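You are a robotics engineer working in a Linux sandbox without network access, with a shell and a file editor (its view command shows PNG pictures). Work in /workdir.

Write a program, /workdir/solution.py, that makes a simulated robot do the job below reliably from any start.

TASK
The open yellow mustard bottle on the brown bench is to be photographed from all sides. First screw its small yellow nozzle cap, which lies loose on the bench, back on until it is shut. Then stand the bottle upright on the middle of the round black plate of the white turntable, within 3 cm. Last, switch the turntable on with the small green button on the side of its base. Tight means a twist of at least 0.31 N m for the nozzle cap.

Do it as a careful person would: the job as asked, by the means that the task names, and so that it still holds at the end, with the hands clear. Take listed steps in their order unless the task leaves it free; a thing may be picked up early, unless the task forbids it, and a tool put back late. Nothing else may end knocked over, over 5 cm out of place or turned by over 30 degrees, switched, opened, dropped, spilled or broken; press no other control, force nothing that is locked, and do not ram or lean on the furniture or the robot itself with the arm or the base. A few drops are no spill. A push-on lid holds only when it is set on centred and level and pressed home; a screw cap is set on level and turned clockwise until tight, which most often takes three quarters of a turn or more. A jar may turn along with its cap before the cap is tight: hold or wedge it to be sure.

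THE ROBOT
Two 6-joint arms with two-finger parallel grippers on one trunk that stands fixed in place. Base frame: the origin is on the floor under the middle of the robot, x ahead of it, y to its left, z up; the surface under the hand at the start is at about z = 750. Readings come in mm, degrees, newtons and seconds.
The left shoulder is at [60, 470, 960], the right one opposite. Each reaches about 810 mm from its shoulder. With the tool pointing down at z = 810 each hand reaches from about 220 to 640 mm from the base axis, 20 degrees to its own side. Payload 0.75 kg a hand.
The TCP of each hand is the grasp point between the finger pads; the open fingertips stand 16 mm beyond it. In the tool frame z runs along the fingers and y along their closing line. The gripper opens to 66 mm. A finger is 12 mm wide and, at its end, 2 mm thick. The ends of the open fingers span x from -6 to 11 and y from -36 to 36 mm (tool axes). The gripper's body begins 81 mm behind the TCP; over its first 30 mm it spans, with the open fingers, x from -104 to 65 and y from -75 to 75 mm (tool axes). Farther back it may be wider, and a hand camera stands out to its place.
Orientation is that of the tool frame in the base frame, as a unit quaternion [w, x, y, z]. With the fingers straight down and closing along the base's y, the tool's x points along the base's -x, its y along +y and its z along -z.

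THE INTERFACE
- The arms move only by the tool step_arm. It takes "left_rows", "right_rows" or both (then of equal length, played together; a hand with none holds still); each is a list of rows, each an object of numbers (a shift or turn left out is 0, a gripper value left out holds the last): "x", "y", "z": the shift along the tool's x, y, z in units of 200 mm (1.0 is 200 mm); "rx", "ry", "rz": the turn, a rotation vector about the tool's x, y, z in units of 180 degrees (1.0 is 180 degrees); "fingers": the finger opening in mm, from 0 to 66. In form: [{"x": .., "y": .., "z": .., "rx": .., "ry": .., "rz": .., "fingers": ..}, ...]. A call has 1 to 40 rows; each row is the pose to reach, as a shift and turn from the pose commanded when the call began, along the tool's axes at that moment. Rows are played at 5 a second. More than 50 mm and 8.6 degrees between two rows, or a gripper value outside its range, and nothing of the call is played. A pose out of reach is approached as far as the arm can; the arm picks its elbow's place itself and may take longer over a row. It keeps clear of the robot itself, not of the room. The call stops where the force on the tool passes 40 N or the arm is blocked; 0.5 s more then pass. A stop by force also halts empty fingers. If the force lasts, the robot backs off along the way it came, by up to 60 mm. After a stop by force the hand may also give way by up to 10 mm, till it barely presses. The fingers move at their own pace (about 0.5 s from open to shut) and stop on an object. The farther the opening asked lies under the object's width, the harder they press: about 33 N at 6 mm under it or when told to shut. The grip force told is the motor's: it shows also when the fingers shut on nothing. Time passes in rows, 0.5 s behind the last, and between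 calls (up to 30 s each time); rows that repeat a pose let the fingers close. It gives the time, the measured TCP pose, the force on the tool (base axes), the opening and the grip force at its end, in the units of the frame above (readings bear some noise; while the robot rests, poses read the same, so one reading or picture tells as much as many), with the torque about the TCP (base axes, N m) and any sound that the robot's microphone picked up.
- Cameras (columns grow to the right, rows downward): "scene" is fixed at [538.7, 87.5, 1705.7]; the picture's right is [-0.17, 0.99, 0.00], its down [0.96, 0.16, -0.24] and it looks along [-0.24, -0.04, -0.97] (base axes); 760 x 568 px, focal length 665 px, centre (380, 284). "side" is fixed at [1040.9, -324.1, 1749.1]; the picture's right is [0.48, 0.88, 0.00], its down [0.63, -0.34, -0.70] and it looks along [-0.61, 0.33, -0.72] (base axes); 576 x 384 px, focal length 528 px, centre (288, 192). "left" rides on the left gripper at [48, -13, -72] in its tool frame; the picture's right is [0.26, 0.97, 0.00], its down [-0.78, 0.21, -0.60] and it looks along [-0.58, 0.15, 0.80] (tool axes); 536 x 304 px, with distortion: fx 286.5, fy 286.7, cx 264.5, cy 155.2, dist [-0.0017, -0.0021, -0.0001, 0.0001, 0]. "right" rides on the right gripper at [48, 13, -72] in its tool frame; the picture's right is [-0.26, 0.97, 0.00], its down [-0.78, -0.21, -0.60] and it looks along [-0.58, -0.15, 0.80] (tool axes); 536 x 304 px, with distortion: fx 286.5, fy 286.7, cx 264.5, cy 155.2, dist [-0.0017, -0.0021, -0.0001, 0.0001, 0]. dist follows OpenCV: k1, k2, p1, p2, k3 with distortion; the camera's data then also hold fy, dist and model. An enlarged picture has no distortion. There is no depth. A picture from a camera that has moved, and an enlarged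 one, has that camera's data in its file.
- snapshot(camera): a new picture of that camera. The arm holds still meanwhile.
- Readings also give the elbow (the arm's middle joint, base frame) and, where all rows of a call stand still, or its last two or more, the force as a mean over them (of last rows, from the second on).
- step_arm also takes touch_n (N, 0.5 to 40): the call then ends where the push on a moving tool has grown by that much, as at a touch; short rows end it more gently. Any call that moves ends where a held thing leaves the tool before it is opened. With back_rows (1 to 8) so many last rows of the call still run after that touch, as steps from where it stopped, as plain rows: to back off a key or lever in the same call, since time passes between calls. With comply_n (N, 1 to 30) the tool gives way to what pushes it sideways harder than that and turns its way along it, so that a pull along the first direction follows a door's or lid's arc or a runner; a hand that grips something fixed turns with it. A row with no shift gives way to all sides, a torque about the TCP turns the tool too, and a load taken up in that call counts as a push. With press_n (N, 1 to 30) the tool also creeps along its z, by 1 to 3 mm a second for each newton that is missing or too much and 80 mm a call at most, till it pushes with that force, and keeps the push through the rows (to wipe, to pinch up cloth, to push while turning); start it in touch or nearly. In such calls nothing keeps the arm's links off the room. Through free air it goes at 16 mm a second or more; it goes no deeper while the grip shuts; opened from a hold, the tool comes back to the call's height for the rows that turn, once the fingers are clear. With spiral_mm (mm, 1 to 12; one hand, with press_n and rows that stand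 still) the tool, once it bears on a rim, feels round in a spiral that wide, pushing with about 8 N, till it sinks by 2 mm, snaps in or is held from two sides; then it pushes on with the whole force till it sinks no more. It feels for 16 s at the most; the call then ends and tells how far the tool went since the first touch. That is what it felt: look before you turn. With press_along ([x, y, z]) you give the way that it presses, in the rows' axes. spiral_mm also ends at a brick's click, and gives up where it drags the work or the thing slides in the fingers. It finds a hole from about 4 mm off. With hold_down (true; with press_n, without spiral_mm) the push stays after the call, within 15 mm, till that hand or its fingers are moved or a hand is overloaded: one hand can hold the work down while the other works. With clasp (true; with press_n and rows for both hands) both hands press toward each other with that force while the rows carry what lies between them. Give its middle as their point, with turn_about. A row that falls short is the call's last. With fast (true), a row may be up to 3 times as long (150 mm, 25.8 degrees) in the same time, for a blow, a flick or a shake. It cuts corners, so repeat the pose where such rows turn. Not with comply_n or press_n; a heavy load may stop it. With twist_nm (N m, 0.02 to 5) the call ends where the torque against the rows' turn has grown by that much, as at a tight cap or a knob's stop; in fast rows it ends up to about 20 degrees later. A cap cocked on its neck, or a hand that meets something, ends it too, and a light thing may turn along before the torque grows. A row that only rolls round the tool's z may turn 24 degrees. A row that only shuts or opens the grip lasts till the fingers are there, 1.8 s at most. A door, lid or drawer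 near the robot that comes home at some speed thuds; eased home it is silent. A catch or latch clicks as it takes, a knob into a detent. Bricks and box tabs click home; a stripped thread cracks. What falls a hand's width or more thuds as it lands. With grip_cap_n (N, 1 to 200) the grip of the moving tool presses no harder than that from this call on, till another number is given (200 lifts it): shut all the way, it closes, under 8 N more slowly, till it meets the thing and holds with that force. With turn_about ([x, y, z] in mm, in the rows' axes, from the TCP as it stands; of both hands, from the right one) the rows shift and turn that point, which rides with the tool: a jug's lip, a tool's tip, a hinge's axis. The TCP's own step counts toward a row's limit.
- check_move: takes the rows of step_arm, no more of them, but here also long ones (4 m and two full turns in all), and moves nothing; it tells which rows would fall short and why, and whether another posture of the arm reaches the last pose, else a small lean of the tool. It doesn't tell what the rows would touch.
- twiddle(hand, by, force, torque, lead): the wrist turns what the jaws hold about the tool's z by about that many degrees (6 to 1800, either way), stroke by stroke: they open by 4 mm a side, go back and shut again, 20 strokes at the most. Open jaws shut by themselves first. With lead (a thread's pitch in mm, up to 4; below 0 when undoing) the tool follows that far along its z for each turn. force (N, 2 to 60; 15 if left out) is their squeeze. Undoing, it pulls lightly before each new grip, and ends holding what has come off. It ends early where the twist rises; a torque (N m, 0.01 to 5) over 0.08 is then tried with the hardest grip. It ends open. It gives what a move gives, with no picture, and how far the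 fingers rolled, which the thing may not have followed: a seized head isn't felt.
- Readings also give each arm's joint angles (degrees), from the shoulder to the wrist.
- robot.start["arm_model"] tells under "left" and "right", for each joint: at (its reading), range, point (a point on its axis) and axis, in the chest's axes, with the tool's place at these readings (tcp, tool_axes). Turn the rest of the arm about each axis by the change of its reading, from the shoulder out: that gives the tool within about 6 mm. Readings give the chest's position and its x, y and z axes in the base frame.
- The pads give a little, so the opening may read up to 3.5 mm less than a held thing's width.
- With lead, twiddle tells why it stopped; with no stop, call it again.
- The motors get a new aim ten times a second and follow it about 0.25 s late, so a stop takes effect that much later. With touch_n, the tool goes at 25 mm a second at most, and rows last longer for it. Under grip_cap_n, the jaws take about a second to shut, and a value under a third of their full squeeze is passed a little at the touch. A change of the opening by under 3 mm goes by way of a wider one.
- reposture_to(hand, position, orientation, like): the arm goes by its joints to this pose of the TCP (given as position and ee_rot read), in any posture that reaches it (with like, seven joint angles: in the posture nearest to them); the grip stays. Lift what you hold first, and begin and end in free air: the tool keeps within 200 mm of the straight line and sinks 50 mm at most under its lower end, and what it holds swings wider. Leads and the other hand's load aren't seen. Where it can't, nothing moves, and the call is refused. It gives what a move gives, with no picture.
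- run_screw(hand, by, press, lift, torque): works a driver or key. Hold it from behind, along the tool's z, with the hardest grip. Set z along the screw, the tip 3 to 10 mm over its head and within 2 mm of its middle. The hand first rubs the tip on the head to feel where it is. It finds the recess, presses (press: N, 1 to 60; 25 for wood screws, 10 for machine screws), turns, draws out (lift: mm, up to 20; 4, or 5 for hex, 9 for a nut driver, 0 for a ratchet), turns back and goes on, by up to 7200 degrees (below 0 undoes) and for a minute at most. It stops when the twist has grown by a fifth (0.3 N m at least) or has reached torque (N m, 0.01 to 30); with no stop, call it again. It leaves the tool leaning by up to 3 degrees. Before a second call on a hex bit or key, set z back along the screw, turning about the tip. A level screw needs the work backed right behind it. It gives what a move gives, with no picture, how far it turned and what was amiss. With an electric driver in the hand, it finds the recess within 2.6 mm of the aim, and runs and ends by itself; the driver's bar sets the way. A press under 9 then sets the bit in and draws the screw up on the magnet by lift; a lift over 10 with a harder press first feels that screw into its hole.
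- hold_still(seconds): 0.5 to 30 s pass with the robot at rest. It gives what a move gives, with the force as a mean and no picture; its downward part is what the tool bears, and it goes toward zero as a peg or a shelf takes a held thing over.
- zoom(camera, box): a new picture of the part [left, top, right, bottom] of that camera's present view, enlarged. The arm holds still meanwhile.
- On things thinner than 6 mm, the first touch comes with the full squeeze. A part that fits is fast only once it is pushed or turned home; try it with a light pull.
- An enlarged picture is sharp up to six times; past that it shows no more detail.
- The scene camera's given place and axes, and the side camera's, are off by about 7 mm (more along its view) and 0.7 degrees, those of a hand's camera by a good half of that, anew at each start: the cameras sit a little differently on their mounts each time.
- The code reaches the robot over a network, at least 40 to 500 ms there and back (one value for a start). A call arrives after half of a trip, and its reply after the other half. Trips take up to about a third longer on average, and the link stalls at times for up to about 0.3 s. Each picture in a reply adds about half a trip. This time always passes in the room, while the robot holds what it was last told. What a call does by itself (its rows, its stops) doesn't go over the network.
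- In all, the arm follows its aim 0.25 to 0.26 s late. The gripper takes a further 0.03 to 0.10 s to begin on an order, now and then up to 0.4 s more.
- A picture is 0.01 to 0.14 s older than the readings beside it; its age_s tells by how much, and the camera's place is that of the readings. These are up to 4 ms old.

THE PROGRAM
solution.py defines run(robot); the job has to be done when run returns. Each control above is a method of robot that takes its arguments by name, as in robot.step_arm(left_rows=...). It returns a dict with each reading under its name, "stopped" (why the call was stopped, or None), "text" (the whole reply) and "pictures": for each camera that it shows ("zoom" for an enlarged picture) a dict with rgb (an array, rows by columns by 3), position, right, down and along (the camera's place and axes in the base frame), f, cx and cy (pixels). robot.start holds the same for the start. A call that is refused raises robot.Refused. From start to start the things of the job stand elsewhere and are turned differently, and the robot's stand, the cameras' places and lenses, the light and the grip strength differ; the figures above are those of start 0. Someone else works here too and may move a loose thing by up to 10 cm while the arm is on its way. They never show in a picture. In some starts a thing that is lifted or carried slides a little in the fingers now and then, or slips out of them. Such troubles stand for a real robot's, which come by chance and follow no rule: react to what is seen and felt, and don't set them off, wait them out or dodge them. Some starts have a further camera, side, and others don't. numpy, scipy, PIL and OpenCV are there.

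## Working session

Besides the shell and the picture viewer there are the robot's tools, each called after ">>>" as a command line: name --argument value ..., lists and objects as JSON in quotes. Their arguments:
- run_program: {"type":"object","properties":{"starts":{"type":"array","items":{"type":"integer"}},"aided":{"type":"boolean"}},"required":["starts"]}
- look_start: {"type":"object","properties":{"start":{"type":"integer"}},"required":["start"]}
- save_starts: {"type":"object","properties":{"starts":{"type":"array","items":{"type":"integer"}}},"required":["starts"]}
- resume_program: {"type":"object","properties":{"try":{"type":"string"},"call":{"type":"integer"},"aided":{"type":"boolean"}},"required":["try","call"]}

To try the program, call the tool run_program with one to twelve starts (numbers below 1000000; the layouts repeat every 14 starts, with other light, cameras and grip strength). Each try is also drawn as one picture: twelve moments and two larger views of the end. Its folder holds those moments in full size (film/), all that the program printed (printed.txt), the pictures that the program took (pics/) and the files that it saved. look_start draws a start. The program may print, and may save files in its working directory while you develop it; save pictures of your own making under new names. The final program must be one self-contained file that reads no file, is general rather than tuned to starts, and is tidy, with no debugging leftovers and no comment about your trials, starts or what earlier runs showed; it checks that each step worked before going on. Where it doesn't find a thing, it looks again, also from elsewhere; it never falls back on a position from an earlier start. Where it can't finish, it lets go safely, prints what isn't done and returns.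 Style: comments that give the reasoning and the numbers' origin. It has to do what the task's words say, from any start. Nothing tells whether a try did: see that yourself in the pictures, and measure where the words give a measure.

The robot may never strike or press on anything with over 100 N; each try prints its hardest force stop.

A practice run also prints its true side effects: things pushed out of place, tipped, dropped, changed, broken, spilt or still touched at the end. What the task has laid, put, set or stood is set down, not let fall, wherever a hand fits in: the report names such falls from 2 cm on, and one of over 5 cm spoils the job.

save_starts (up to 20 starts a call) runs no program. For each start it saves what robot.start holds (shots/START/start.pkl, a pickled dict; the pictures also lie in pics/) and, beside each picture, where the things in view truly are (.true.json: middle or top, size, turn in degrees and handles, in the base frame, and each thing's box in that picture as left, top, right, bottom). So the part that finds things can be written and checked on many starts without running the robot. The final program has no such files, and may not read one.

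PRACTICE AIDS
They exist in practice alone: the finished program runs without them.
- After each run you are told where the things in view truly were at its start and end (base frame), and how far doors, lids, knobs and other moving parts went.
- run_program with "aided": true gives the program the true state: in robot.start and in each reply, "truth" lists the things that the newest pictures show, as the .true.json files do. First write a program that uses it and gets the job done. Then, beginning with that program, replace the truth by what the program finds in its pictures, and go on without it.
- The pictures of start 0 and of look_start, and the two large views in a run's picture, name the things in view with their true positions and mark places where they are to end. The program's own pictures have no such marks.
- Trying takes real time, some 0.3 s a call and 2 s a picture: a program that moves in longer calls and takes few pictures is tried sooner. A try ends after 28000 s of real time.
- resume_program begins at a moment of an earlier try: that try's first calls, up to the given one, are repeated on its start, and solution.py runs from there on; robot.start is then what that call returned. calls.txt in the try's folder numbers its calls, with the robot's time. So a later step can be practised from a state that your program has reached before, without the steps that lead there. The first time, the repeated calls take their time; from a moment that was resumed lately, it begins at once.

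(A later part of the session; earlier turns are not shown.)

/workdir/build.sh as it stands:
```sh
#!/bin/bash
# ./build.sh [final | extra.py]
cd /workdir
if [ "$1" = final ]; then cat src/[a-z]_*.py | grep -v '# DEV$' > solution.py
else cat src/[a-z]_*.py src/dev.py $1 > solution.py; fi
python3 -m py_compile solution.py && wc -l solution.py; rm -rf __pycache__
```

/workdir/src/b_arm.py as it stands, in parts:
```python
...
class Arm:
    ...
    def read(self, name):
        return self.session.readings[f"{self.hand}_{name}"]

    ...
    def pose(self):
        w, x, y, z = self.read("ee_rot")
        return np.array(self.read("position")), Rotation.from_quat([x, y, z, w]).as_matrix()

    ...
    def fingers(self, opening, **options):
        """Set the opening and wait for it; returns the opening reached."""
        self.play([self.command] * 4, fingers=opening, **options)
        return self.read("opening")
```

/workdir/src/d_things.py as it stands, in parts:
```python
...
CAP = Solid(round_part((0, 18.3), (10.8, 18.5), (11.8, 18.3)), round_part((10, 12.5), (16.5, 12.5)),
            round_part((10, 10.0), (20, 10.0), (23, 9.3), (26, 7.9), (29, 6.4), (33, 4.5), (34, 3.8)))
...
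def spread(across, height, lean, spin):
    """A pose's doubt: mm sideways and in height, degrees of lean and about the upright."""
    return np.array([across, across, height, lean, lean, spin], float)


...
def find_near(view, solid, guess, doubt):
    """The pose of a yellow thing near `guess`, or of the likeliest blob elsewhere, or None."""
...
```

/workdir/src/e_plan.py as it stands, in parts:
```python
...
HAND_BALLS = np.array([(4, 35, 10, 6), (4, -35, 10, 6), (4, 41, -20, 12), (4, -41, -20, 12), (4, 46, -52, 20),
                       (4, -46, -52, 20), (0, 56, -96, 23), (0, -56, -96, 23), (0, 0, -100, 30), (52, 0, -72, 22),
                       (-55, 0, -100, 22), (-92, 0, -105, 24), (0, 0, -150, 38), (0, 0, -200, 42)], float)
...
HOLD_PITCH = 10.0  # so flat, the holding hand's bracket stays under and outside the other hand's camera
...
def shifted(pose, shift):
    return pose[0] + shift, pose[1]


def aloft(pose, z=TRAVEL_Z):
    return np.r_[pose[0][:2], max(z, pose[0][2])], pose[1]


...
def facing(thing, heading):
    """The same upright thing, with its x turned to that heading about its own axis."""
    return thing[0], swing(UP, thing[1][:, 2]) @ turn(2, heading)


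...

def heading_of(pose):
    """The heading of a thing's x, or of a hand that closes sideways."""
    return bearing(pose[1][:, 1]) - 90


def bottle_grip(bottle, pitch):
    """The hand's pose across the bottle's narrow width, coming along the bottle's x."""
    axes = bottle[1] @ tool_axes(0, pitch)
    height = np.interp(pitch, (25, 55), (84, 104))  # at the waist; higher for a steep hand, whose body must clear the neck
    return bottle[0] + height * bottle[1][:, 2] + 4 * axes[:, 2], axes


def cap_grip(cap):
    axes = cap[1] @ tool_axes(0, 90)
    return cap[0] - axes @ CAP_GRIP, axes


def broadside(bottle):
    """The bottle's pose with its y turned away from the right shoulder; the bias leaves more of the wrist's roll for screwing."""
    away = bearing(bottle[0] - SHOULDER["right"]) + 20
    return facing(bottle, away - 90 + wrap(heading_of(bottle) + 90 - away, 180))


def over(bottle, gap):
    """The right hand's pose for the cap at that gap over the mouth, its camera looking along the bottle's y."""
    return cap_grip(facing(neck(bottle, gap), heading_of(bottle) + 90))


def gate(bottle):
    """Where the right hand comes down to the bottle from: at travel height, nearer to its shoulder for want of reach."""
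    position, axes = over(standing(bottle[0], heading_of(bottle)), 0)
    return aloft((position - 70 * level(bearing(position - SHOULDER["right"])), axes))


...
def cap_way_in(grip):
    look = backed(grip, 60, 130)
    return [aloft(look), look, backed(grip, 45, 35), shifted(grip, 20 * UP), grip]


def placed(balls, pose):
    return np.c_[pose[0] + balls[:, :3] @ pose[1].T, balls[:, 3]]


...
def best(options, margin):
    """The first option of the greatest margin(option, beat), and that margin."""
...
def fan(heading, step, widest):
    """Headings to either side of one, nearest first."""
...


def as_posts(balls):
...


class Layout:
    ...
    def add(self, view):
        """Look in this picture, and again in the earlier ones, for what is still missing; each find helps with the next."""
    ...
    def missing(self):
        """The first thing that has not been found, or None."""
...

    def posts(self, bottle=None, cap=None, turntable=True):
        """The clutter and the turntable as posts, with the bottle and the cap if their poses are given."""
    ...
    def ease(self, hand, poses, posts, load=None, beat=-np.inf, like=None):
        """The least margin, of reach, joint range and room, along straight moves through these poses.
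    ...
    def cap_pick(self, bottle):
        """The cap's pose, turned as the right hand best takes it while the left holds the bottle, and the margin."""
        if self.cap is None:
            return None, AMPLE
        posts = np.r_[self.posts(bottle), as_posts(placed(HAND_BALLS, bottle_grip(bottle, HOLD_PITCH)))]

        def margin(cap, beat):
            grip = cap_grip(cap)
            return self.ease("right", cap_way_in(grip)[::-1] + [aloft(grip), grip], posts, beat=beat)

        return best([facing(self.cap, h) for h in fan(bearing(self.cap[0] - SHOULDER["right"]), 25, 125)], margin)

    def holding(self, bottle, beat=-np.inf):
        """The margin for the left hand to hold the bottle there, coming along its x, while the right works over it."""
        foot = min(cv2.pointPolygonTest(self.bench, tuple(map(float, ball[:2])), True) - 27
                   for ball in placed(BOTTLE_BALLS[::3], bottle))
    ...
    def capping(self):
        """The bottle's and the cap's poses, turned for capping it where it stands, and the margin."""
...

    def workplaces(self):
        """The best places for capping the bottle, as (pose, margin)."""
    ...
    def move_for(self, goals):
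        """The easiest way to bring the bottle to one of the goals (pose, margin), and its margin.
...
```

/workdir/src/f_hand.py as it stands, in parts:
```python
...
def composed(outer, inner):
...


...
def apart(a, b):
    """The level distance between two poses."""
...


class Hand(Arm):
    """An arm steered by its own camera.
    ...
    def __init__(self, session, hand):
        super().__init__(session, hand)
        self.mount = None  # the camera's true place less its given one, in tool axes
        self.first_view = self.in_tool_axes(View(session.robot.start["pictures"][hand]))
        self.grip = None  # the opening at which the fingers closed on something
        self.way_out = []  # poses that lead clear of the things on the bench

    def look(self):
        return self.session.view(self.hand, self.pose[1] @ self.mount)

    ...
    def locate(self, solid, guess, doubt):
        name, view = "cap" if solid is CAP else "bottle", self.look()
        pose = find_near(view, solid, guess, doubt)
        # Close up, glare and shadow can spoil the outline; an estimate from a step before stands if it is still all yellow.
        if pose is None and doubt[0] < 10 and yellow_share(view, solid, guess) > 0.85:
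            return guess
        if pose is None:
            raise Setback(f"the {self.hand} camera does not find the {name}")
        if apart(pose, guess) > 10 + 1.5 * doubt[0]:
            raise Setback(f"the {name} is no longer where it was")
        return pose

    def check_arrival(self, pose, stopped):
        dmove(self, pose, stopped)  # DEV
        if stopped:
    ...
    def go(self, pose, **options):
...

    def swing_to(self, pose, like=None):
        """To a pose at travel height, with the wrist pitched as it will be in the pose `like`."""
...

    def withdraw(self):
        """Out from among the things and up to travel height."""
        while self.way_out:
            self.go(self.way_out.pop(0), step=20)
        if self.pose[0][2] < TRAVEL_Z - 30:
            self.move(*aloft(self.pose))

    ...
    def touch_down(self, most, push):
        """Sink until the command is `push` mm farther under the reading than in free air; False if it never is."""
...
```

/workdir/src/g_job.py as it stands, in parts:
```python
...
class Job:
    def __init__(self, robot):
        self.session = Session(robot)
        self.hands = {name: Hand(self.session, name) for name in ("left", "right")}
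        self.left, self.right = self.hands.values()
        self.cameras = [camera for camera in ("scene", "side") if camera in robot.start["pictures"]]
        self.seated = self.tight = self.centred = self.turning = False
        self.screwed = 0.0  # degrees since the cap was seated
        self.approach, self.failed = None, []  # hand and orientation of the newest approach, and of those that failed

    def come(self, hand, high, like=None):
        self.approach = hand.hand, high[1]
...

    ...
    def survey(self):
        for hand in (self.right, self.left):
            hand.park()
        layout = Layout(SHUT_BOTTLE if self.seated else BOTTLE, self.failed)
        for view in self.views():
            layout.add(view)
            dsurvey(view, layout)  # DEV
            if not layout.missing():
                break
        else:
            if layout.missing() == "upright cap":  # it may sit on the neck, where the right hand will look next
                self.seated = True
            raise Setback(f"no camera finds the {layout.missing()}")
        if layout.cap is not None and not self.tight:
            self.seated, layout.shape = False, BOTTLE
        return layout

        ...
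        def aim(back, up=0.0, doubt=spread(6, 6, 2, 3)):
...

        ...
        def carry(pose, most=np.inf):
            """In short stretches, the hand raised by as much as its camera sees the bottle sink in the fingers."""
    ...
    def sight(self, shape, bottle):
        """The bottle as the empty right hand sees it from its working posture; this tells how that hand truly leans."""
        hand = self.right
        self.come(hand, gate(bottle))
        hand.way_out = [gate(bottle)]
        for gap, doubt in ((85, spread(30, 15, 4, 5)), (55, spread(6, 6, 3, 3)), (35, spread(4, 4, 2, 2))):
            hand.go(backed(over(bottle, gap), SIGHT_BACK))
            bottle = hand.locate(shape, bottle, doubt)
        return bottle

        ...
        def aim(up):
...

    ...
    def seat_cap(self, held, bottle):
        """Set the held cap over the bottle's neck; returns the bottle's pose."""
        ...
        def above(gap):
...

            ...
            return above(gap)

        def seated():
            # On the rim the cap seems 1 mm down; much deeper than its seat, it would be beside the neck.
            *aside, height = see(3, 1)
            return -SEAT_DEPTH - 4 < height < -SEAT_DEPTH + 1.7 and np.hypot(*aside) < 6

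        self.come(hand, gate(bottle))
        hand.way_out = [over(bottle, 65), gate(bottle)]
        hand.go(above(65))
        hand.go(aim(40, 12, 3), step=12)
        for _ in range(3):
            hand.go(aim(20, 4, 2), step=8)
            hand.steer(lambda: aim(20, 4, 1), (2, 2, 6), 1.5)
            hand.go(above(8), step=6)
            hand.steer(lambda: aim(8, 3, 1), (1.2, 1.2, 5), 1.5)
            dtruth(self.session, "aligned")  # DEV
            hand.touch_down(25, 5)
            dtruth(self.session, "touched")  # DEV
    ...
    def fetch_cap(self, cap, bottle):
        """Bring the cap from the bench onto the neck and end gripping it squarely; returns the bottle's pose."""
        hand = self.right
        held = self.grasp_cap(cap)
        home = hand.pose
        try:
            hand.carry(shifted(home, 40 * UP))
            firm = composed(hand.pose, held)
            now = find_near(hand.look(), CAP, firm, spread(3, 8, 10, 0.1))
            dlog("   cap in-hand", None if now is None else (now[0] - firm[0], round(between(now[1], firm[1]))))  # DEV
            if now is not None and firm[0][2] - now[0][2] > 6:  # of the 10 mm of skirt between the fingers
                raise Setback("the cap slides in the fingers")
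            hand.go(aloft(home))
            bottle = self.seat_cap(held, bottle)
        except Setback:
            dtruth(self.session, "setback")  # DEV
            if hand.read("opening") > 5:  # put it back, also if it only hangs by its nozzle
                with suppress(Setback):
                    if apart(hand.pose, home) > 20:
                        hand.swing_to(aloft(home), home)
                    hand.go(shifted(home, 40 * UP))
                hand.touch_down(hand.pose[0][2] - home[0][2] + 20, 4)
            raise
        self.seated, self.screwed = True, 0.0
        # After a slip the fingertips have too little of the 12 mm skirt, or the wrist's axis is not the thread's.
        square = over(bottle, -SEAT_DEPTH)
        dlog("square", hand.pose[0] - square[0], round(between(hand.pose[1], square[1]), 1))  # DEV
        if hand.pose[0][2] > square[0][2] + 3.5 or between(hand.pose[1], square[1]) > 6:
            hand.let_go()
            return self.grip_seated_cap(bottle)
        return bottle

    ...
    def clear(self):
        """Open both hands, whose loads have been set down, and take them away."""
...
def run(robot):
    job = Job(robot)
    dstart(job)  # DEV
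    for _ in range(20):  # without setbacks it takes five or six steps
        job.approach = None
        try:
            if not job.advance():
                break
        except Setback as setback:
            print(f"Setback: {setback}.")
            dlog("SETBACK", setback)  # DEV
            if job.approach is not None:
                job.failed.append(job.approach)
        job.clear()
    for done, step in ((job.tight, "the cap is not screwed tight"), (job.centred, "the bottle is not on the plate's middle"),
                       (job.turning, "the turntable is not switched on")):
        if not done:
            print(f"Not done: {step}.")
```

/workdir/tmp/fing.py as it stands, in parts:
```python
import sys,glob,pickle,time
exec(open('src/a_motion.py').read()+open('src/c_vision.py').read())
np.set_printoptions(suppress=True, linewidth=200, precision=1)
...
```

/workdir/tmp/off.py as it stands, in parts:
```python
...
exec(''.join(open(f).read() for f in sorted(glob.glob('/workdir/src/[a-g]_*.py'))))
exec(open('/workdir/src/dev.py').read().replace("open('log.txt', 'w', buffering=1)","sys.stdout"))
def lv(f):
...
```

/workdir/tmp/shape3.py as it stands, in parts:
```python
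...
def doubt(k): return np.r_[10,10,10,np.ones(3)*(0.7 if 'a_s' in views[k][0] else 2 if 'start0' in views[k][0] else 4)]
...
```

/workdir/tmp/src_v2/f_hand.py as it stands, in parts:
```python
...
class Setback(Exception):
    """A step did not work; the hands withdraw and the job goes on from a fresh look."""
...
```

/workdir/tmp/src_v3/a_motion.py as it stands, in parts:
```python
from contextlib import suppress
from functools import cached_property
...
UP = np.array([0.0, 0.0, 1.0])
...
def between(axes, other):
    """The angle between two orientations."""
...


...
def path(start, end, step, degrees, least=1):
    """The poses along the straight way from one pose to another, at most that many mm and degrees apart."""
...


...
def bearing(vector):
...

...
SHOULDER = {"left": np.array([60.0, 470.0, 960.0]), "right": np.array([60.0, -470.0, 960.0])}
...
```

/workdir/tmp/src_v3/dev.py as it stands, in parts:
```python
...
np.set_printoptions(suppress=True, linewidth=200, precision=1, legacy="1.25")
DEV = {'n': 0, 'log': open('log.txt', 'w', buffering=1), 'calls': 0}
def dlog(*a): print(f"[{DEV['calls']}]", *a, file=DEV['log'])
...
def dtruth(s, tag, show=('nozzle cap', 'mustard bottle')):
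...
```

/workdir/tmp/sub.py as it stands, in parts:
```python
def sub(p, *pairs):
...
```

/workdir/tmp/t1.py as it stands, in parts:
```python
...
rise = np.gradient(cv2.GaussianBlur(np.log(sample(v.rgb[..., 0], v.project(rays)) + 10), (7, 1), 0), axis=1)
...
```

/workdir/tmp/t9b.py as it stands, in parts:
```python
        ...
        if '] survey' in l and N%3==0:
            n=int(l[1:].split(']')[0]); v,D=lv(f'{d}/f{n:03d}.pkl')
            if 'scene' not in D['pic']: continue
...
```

```bash
cd /workdir && for s in 138 139; do echo == $s; for n in $(grep -n SETBACK runs/044_start$s/log.txt | cut -d: -f1); do sed -n "$((n-12)),$((n+6))p" runs/044_start$s/log.txt | cut -c1-200; echo; done; done
```

```text
== 138
[24]    mv r [ 319.8 -123.9  886.4] err [-0.1  0.2 -0.2] [ 0.   0.2 -0. ] q [ 51   7 126  29  12 -39] 53.7 
[25]     fit bottle [1.0, 0.76] [ 323.4 -126.   783.6] up [-2.4 -0.5] hd 63
[25]    in-hand [ 1.8 -1.9 -2.4] 53.7 96
[26]    mv r [ 301.6 -115.   895.5] err [2.1 3.2 9.9] [ 1.1 -0.6  0.2] q [ 47   7 125  53  24 -81] 44.1 
[26]    setback
[27]      down [ 302.2 -112.4  896.5] -6.2 [0.0, 0.5, 5.3] [-0.  -0.1 -0.3 -0.5 -0.2  0.6] 
[28]      down [ 303.1 -111.2  895.3] -1.4 [1.0, -0.9, 9.7] [-0.   0.4 -0.2 -0.7 -0.1  0.2] 
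[29]      down [ 304.1 -109.4  895.3] 4.6 [-1.2, -2.8, 15.1] [-0.   1.   0.1 -0.5 -0.4 -0.4] 
[30]      down [ 305.3 -107.6  895.4] 10.7 [-1.1, -4.9, 19.6] [ 0.   1.6  0.2 -1.6 -0.4  0.6] 
[31]      down [ 306.3 -106.2  895.2] 16.5 [-3.0, -5.9, 24.4] [-0.   2.3  0.5 -0.8 -0.5 -0.3] 
[31]    down
[33]    open
[33] SETBACK the right hand's load has slipped
[34]    mv r [ 283.6 -237.6  926.6] err [-3.8 -2.5 -2.7] [-0.4  0.6  0.2] q [  28  -13  142   58   37 -100] 65.9 
[36]    mv r [ 261.3 -518.5 1072.4] err [ 1.3  1.5 -7.6] [0.4 1.6 0.6] q [-14 -28 114   0  95   1] 65.9 
[37] survey (array([ 332., -101.,  750.]), 80) (array([ 430., -231.,  750.]), 0) (array([433.,  94., 797.]), 0) 0
[37] capping margin -19.0
[37] better 23.0
[37] move right 55 80 0 30 [ 290. -120.  750.] -264

== 139
[47]    mv r [ 338.6 -126.1 1054.3] err [ 0.1 -2.7 -5.7] [-0.6  0.7 -0.3] q [51 17 68  0 96 16] 66.1 
[48]    mv r [ 339.1 -100.2 1012.6] err [ 2.  -0.  -0.4] [0.1 0.  0.4] q [53 21 70  0 89 18] 66.1 
[49]     fit bottle [0.88, 0.88] [374.1 -39.9 750.9] up [ 1.  -1.7] hd -52
[50]    mv r [335.6 -80.4 983.6] err [-1.6 -1.5 -0.2] [-0.   0.1 -0.2] q [54 24 71  2 84 16] 66.1 
[51]     fit bottle [1.0, 1.0] [376.3 -41.  752.1] up [ 0.5 -1.9] hd -52
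[52]    mv r [336.2 -79.  965.4] err [-0.9  1.1  0.3] [-0.1 -0.1  0.1] q [54 24 74  1 80 16] 66.1 
[53]     fit bottle [1.0, 1.0] [376.4 -41.9 751.9] up [ 0.5 -1.9] hd -52
[54]    mv r [ 338.4 -120.7 1058.7] err [-0.1  2.7 -1.3] [0.  0.4 0.2] q [51 18 66  0 96 16] 66.1 
[55]    mv r [ 262.2 -520.1 1076.4] err [ 2.2 -0.1 -3.6] [0.3 1.2 0.3] q [-14 -28 113   0  96   1] 66.1 
[56]    mv l [ 308.1   33.3 1057.8] err [ 0.2  0.3 -2.2] [ 0.6  0.4 -0.5] q [ 63   0 124  19 -24 -16] 65.9 
[57]    mv l [308.6  32.5 869.6] err [ 0.7 -0.5  1.3] [-0.1 -0.5  0.8] q [ 64  31 129  11 -61  -4] 65.9 
[58]     fit bottle [0.78] [423.3 -25.9 755.2] up [1.2 1.3] hd -54
[58] SETBACK the bottle is no longer where it was
[59]    mv l [307.1  30.7 869.8] err [-0.8 -2.3  1.5] [-0.3 -0.7 -0.2] q [ 64  31 129  10 -61  -4] 65.9 
[61]    mv l [ 261.5  518.9 1072.5] err [ 1.5 -1.1 -7.5] [-0.4  1.3 -0.5] q [-14 -28 114   0  95   1] 65.9 
[62] survey (array([380., -71., 750.]), -55) (array([ 345., -199.,  750.]), 0) (array([566., 132., 797.]), 0) 49
[62] capping margin 25.0
[63]    mv r [ 338.7 -125.9 1054.1] err [ 0.2 -2.5 -5.9] [-0.5  0.6 -0. ] q [51 17 68  0 96 16] 66.1 
[64]    mv r [ 337.4 -100.1 1010.1] err [ 0.3  0.1 -2.9] [-0.2 -0.1 -0.1] q [53 21 71  0 88 19] 66.1 

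[63]    mv r [ 338.7 -125.9 1054.1] err [ 0.2 -2.5 -5.9] [-0.5  0.6 -0. ] q [51 17 68  0 96 16] 66.1 
[64]    mv r [ 337.4 -100.1 1010.1] err [ 0.3  0.1 -2.9] [-0.2 -0.1 -0.1] q [53 21 71  0 88 19] 66.1 
[65]     fit bottle [0.85, 0.85] [373.9 -39.6 750.6] up [ 1.1 -1.7] hd -52
[66]    mv r [336.2 -79.4 981.6] err [-1.  -0.8 -1.8] [-0.4  0.1  0.1] q [54 24 71  2 84 16] 66.1 
[67]     fit bottle [1.0, 1.0] [376.2 -41.1 751.9] up [ 0.5 -2. ] hd -52
[68]    mv r [337.8 -78.2 965.9] err [0.7 2.1 1.1] [-0.  -0.1  0.2] q [54 25 74  1 81 16] 66.1 
[69]     fit bottle [1.0, 1.0] [377.  -41.9 751.6] up [ 0.4 -2. ] hd -52
[70]    mv r [ 338.3 -124.3 1057.8] err [-0.2 -0.9 -2.2] [-0.1  0.1 -0. ] q [51 17 67  0 96 16] 66.1 
[71]    mv r [ 262.2 -519.7 1076.6] err [ 2.2  0.3 -3.4] [0.3 1.1 0.2] q [-14 -28 113   0  96   1] 66.1 
[72]    mv l [ 308.1   33.2 1058.3] err [ 0.2  0.2 -1.7] [ 0.5  0.3 -0. ] q [ 64   0 124  21 -24 -18] 65.9 
[73]    mv l [305.8  29.8 868.4] err [-2.1 -3.2  0.1] [-0.6  0.1 -0.4] q [ 64  32 129   9 -61  -3] 65.9 
[74]     fit bottle [0.86] [420.8 -26.  753.5] up [1.1 2.1] hd -53
[74] SETBACK the bottle is no longer where it was
[75]    mv l [308.3  31.2 867.4] err [ 0.4 -1.8 -0.9] [-0.  -0.2 -0.3] q [ 64  32 129   9 -61  -3] 65.9 
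[77]    mv l [ 261.5  519.  1071.9] err [ 1.5 -1.  -8.1] [-0.5  1.3 -0.4] q [-14 -28 114   0  95   1] 65.9 
[78] survey (array([380., -70., 750.]), -55) (array([ 345., -199.,  750.]), 0) (array([566., 132., 797.]), 0) 49
[78] capping margin 1.0
[78] better 29.0
[78] move right 55 -235 0 30 [390. -80. 750.] -254
```

```bash
cd /workdir && n=$(grep -n "closed 3" runs/044_start147/log.txt | head -1 | cut -d: -f1); sed -n "$((n)),$((n+36))p" runs/044_start147/log.txt | cut -c1-170 | grep -v fit2; a=$(sed -n "${n}p" runs/044_start147/log.txt | sed 's/\[\([0-9]*\)\].*/\1/'); sed -n "$((a)),$((a+26))p" runs/044_start147/calls.txt | cut -c1-70; grep "in-hand" runs/044_start142/log.txt | head -12
```

```text
[80]    closed 35.8
[81]     fit cap [1.0, 1.0] [ 285.1 -176.   750. ] up [-3.   0.5] hd -234
[82]    mv r [ 284.1 -173.7  810.5] err [-0.3  0.5  0.9] [ 0.   0.3 -0. ] q [ 54  19 116  -4  44 -69] 35.8 
[83]     fit cap [1.0, 1.0] [ 284.8 -175.6  791.2] up [-2.6  0.2] hd -234
[83]    cap in-hand (array([-0. , -0.1,  0.2]), 0)
[84]    mv r [ 281.6 -172.8 1060.9] err [-2.8  1.4  0.9] [ 0.2  0.  -0.3] q [ 55   1  89  -3  89 -71] 35.8 
[85]    mv r [ 305.9  -60.1 1053.9] err [ 1.  -1.8 -6.1] [-0.7  0.3  0.2] q [ 59  26  54   0 100  41] 35.8 
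[86]    mv r [319.9   3.  995.9] err [-0.8  1.1 -1.1] [ 0.2  0.1 -0.2] q [62 40 42 -3 97 45] 35.8 
[87]      held [-2.4  0.4 20.1] [8.1 0.9]
[88]    mv r [329.8  -4.5 971.7] err [ 3.2 -1.8  0.6] [-0.3  0.   0. ] q [ 59  45  36   3 102  42] 35.8 
[89]      held [-3.4  0.5 21.3] [ 9.3 -1.4]
[90]    mv r [324.5  -2.  948.6] err [-1.9  1.  -2.6] [ 0.1 -0.1 -0.1] q [ 60  47  38   2 101  44] 35.8 
[91]      held [-3.3  0.  21.7] [ 9.1 -1.3]
[91]      steer [-1.2 -0.7 -2.3] [-0.1 -0.1 -0.2]
[92]    mv r [325.3  -2.1 940.3] err [-0.7  0.   1.6] [-0.2 -0.2  0.3] q [60 47 40  2 99 43] 35.8 
[93]      held [-3.6 -0.1 21.3] [ 9.7 -1.5]
[93]      steer [-1.  -0.3  2.1] [-0.   0.8  0.4]
[93]    aligned
[94]      down [325.6  -2.1 933.2] -1.1 [5.7, 11.3, 5.4] [-0.  -0.8 -0.1  0.  -0.1 -0.1] 
[95]      down [325.8  -1.9 926.6] -1.7 [5.7, 9.4, 5.6] [-0.  -0.9  0.   0.  -0.1 -0.1] 
[96]      down [326.4  -2.5 924.5] 2.2 [12.6, 19.4, 14.1] [ 0.1 -0.7  0.5 -0.  -0.6  0. ] 
[97]      down [326.8  -3.  923.8] 7.5 [12.7, 19.1, 17.9] [ 0.1  0.3 -0.4  0.1  0.  -0.1] 
[97]    touched
[98]      held [-2.7  0.2 21.3] [ 8.2 -1.2]
[98] square [-2.5 -0.5  2.5] 8.5
[101]      steer [-2.5 -0.1  2.6] [-0.9 -8.5 -0.4]
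[103]      steer [-1.5  1.  -9.1] [-0.3 -1.1  0.2]
[104]    mv r [328.6  -0.8 920.4] err [-0.8  1.3 -1.4] [-0.  -0.1  0.3] q [61 40 57 -3 82 44] 65.7 
[105]      steer [ 0.  -1.2 -2. ] [-0.1  0.1  0.2]
80 105.9 s step_arm
81 106.1 s snapshot
82 108.0 s step_arm
83 108.2 s snapshot
84 111.2 s step_arm
85 113.5 s reposture_to
86 115.0 s step_arm
87 115.2 s snapshot
88 118.2 s step_arm
89 118.4 s snapshot
90 120.3 s step_arm
91 120.5 s snapshot
92 122.2 s step_arm
93 122.4 s snapshot
94 124.1 s step_arm
95 125.4 s step_arm
96 126.7 s step_arm
97 128.0 s step_arm
98 128.2 s snapshot
99 130.1 s step_arm
100 131.8 s step_arm
101 132.0 s snapshot
102 133.9 s step_arm
103 134.1 s snapshot
104 135.8 s step_arm
105 136.0 s snapshot
106 138.1 s step_arm
[19]    in-hand [3.1 2.1 1.4] 53.5 100
[21]    in-hand [2.8 1.8 2.3] 53.5 100
[23]    in-hand [3.4 2.7 1.4] 53.5 100
[25]    in-hand [0.8 4.  1.7] 53.2 98
[27]    in-hand [-1.2  5.2  1.3] 53.2 98
[29]    in-hand [-2.3  5.2  1.2] 53.2 97
[31]    in-hand [-3.   4.8  1.5] 53.2 98
[33]    in-hand [-4.4  3.7  1.3] 53.2 97
[35]    in-hand [-5.2  2.1  1.3] 53.2 97
[37]    in-hand [-5.5  1.1  1.1] 53.2 97
[97]    cap in-hand (array([ 0.4, -0.1,  0.3]), 0)
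[141]    in-hand [ 1.2 -6.6  3.3] 51.8 100
```

```bash
cd /workdir && cat tmp/e23.py; cat tmp/sub.py
```

```text
F = {'bottle': 1, 'cap': 1, 'seat': 1, 'centre': 1, 'blind': 1, 'button': 1}
def once(k):
    if F[k] > 0: F[k] -= 1; dlog('INJECT', k); print('inject', k); return True
    return False
_survey, _fetch, _see, _centre, _fb = Job.survey, Job.fetch_cap, Job.see_both, Job.centre, find_button
def survey(self):
    if not F['bottle'] and once('blind'):
        c, self.cameras = self.cameras, []
        try: return _survey(self)
        finally: self.cameras = c
    L = _survey(self)
    if once('bottle'): L.bottle = shifted(L.bottle, np.array([-10, -75., 0]))
    return L
def fetch(self, cap, bottle): return _fetch(self, shifted(cap, np.array([55, -55., 0])) if once('cap') else cap, bottle)
def see(self, *a):
    r = _see(self, *a)
    if once('seat'): raise Setback('injected')
    return r
def centre(self, hand, bottle):
    _centre(self, hand, bottle)
    if once('centre'): hand.carry(shifted(hand.pose, np.array([10, 32., 0])))
def find_button(view, guess): return None if once('button') else _fb(view, guess)
Job.survey, Job.fetch_cap, Job.see_both, Job.centre = survey, fetch, see, centre
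def sub(p, *pairs):
    s=open(p).read()
    for a,b in zip(pairs[::2],pairs[1::2]):
        assert s.count(a)==1,(p,a,s.count(a))
        s=s.replace(a,b)
    open(p,'w').write(s)
def swap(p, first, after, new):
    s=open(p).read(); a=s.index(first); b=s.index(after,a+1) if after else len(s)
    open(p,'w').write(s[:a]+new+s[b:])
```

```bash
cd /workdir && rm -rf tmp/src_v4 && cp -r src tmp/src_v4 && cat > tmp/ed1.py <<'EOF'
exec(open('/workdir/tmp/sub.py').read())
sub('src/e_plan.py',
'''def placed(balls, pose):''',
'''def cap_way_out(grip, bottle):
    """Straight up and across, no higher than the holding hand makes it: a cap that slips out should stay on the bench."""
    goal = over(bottle, 65)
    return [shifted(grip, 40 * UP), aloft(grip, goal[0][2]), goal]


def placed(balls, pose):''',
'''        posts = np.r_[self.posts(bottle), as_posts(placed(HAND_BALLS, bottle_grip(bottle, HOLD_PITCH)))]

        def margin(cap, beat):
            grip = cap_grip(cap)
            return self.ease("right", cap_way_in(grip)[::-1] + [aloft(grip), grip], posts, beat=beat)

        return best([facing(self.cap, h) for h in fan(bearing(self.cap[0] - SHOULDER["right"]), 25, 125)], margin)
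''',
'''        posts = np.r_[self.posts(bottle), as_posts(placed(HAND_BALLS, bottle_grip(bottle, HOLD_PITCH)))]
        broad = broadside(bottle)

        def margin(cap, beat):
            grip = cap_grip(cap)
            *rise, goal = cap_way_out(grip, broad)
            least = self.ease("right", rise[::-1] + cap_way_in(grip)[::-1], posts, beat=beat)
            return min(least, self.ease("right", [rise[-1], goal], self.posts(), beat=beat)) if least > beat else least

        return best([facing(self.cap, heading) for heading in fan(heading_of(broad) + 90, 25, 150)], margin)
''')
sub('src/g_job.py',
'''        self.come(hand, gate(bottle))
        hand.way_out = [over(bottle, 65), gate(bottle)]
        hand.go(above(65))
        hand.go(aim(40, 12, 3), step=12)
''','''        hand.way_out = [over(bottle, 65), gate(bottle)]
        hand.go(aim(40, 12, 3), step=12)
''',
'''        home = hand.pose
        try:
            hand.carry(shifted(home, 40 * UP))
            firm = composed(hand.pose, held)
            now = find_near(hand.look(), CAP, firm, spread(3, 8, 10, 0.1))
            dlog("   cap in-hand", None if now is None else (now[0] - firm[0], round(between(now[1], firm[1]))))  # DEV
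            if now is not None and firm[0][2] - now[0][2] > 6:  # of the 10 mm of skirt between the fingers
                raise Setback("the cap slides in the fingers")
            hand.go(aloft(home))
            bottle = self.seat_cap(held, bottle)
        except Setback:
            dtruth(self.session, "setback")  # DEV
            if hand.read("opening") > 5:  # put it back, also if it only hangs by its nozzle
                with suppress(Setback):
                    if apart(hand.pose, home) > 20:
                        hand.swing_to(aloft(home), home)
                    hand.go(shifted(home, 40 * UP))
                hand.touch_down(hand.pose[0][2] - home[0][2] + 20, 4)
            raise
''','''        home, way_back = hand.pose, []
        *rise, goal = cap_way_out(home, bottle)
        try:
            for stage in rise:
                hand.carry(stage)
                way_back.insert(0, stage)
                firm = composed(hand.pose, held)
                now = find_near(hand.look(), CAP, firm, spread(3, 8, 10, 0.1))
                dlog("   cap in-hand", None if now is None else (now[0] - firm[0], round(between(now[1], firm[1]))))  # DEV
                if now is not None and firm[0][2] - now[0][2] > 4:  # of the 10 mm of skirt between the fingers
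                    raise Setback("the cap slides in the fingers")
            hand.carry(goal)
            way_back.insert(0, goal)
            bottle = self.seat_cap(held, bottle)
        except Setback:
            dtruth(self.session, "setback")  # DEV
            if hand.read("opening") > 5:  # put it back, also if it only hangs by its nozzle
                hand.way_out = way_back
                with suppress(Setback):
                    hand.retrace()
                hand.touch_down(hand.pose[0][2] - home[0][2] + 20, 4)
            raise
''',
'''        self.approach, self.failed = None, []  # hand and orientation of the newest approach, and of those that failed
''','''        self.approach, self.failed = None, []  # hand and orientation of the newest approach, and of those that failed
        self.missed = Counter()  # how often a thing was looked for from everywhere in vain
''',
'''            if layout.missing() == "upright cap":  # it may sit on the neck, where the right hand will look next
''','''            self.missed[layout.missing()] += 1
            if layout.missing() == "upright cap":  # it may sit on the neck, where the right hand will look next
''',
'''        job.clear()
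    for done''','''        job.clear()
        if 2 in job.missed.values():
            break
    for done''')
sub('src/a_motion.py','from contextlib import suppress','from collections import Counter\nfrom contextlib import suppress')
sub('src/f_hand.py',
'''        if apart(pose, guess) > 10 + 1.5 * doubt[0]:
            raise Setback(f"the {name} is no longer where it was")
''','''        if apart(pose, guess) > 10 + 1.5 * doubt[0]:
            # Found in the same odd place again after a fresh survey, it has not been moved: the readings are that far off.
            before, self.surprise = self.surprise, pose
            if before is None or apart(pose, before) > 15:
                raise Setback(f"the {name} is not where it was seen before")
''',
'''        self.way_out = []  # poses that lead clear of the things on the bench
''','''        self.way_out = []  # poses that lead clear of the things on the bench
        self.surprise = None  # where a thing was last found far from its expected place
''',
'''    def withdraw(self):
        """Out from among the things and up to travel height."""
        while self.way_out:
            self.go(self.way_out.pop(0), step=20)
''','''    def retrace(self):
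        while self.way_out:
            self.go(self.way_out.pop(0), step=20)

    def withdraw(self):
        """Out from among the things and up to travel height."""
        self.retrace()
''')
EOF
python3 tmp/ed1.py && ./build.sh && cat > tmp/t10.py <<'EOF'
# planning regression: old vs new margins on first surveys
import sys,glob,pickle,time
def load(dirn):
    g={}
    exec(''.join(open(f).read() for f in sorted(glob.glob(f'/workdir/{dirn}/[a-g]_*.py'))),g)
    exec(open('/workdir/src/dev.py').read().replace("open('log.txt', 'w', buffering=1)","open('/dev/null','w')"),g); return g
O,N=load('tmp/src_v4'),load('src')
for d in sorted(glob.glob('runs/044_*'))+sorted(glob.glob('runs/042_*'))[10:]:
    l=[l for l in open(d+'/log.txt') if '] survey' in l][0]; n=int(l[1:].split(']')[0]); D=pickle.load(open(f'{d}/f{n:03d}.pkl','rb')); out=[]
    for g in (O,N):
        L=g['Layout'](g['BOTTLE'],[]); L.add(g['View'](list(D['pic'].values())[0]))
        if L.missing(): continue
        t=time.time(); way,m=L.move_for(L.workplaces()); L.bottle=way[-1]; b,c,m2=L.capping()
        out+=[way[0],way[1],way[-1][0][:2].round(),round(m),round(m2),'turn',round(g['wrap'](g['heading_of'](c)-g['heading_of'](g['broadside'](b))-90)),'q6',round(g['inverse']('right',*g['cap_grip'](c))[5]),f'{time.time()-t:.0f}s','|']
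    print(d[5:],*out,flush=True)
EOF
timeout 570 python3 tmp/t10.py
```

```text
1714 solution.py
044_start136 right 70 [310.   0.] 19 19 turn 54 q6 0 2s | right 70 [310.   0.] 19 19 turn 50 q6 4 3s |
044_start137 right 55 [330. -80.] 36 36 turn 130 q6 -100 2s | right 55 [330. -60.] 35 35 turn 25 q6 4 3s |
044_start138 right 55 [ 290. -120.] 23 23 turn 26 q6 0 2s | right 55 [ 290. -120.] 23 23 turn 0 q6 26 2s |
044_start139 right 55 [390. -80.] 29 29 turn -12 q6 25 2s | right 55 [370. -60.] 37 37 turn 125 q6 -81 3s |
044_start140 left 10 [290.  20.] 12 15 turn 101 q6 -50 2s | left 10 [290.   0.] 12 27 turn 75 q6 -23 3s |
044_start141 right 70 [290. -20.] 41 41 turn 49 q6 0 2s | right 70 [290. -20.] 41 41 turn -50 q6 98 3s |
044_start142 right 55 [290.  20.] 11 11 turn 2 q6 50 2s | right 55 [290.   0.] 19 19 turn 75 q6 -22 3s |
044_start143 left 55 [310. -40.] 26 29 turn 33 q6 0 2s | left 55 [310. -40.] 26 29 turn 50 q6 -16 3s |
044_start144 right 55 [290.  20.] 16 16 turn 101 q6 -50 2s | right 55 [290.   0.] 28 28 turn 75 q6 -23 3s |
044_start145 left 55 [310.   0.] 20 20 turn 55 q6 0 2s | left 55 [310.   0.] 20 20 turn 50 q6 5 2s |
044_start146 right 70 [ 330. -100.] 40 40 turn 48 q6 -25 2s | right 70 [ 330. -100.] 40 40 turn 50 q6 -27 3s |
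044_start147 right 55 [330. -40.] 39 39 turn 113 q6 -75 2s | right 55 [330. -40.] 38 38 turn 100 q6 -62 3s |
042_start134 right 70 [ 310. -100.] 36 36 turn 54 q6 -25 2s | right 70 [ 310. -100.] 36 36 turn 50 q6 -21 3s |
042_start135 right 70 [330. -80.] 41 44 turn 24 q6 0 2s | right 70 [330. -80.] 41 44 turn 25 q6 -1 3s |
```

```bash
cd /workdir && cat > tmp/e24.py <<'EOF'

F = {'n': 1}
_carry, _see = Hand.carry, Job.see_both
def case(h): return int(abs(h.session.robot.start['left_position'][0] * 10 + h.session.robot.start['right_position'][1] * 10)) % 4
def drop(h, tag):
    F['n'] -= 1; print('inject drop', tag); h.fingers(44); h.fingers(0); dtruth(h.session, 'dropped ' + tag); dtruth(h.session, 'later')
def carry(self, pose, **o):
    if F['n'] and self.grip is not None and self.grip < 41:
        if case(self) == 0 and pose[0][2] > 950:
            _carry(self, pose, **o); drop(self, 'top')
        elif case(self) in (1, 2) and self.pose[0][2] > 950:
            _carry(self, path(self.pose, pose, 1e3, 1e3, least=10)[(3, 7)[case(self) - 1]], **o); drop(self, 'mid%d' % case(self))
    return _carry(self, pose, **o)
def see(self, cap, bottle, across, height):
    r = _see(self, cap, bottle, across, height)
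    if F['n'] and case(self.right) == 3 and across == 4:
        drop(self.right, 'neck'); raise Setback('dropped')
    return r
Hand.carry, Job.see_both = carry, see
EOF
./build.sh tmp/e24.py
```

```text
1733 solution.py
```

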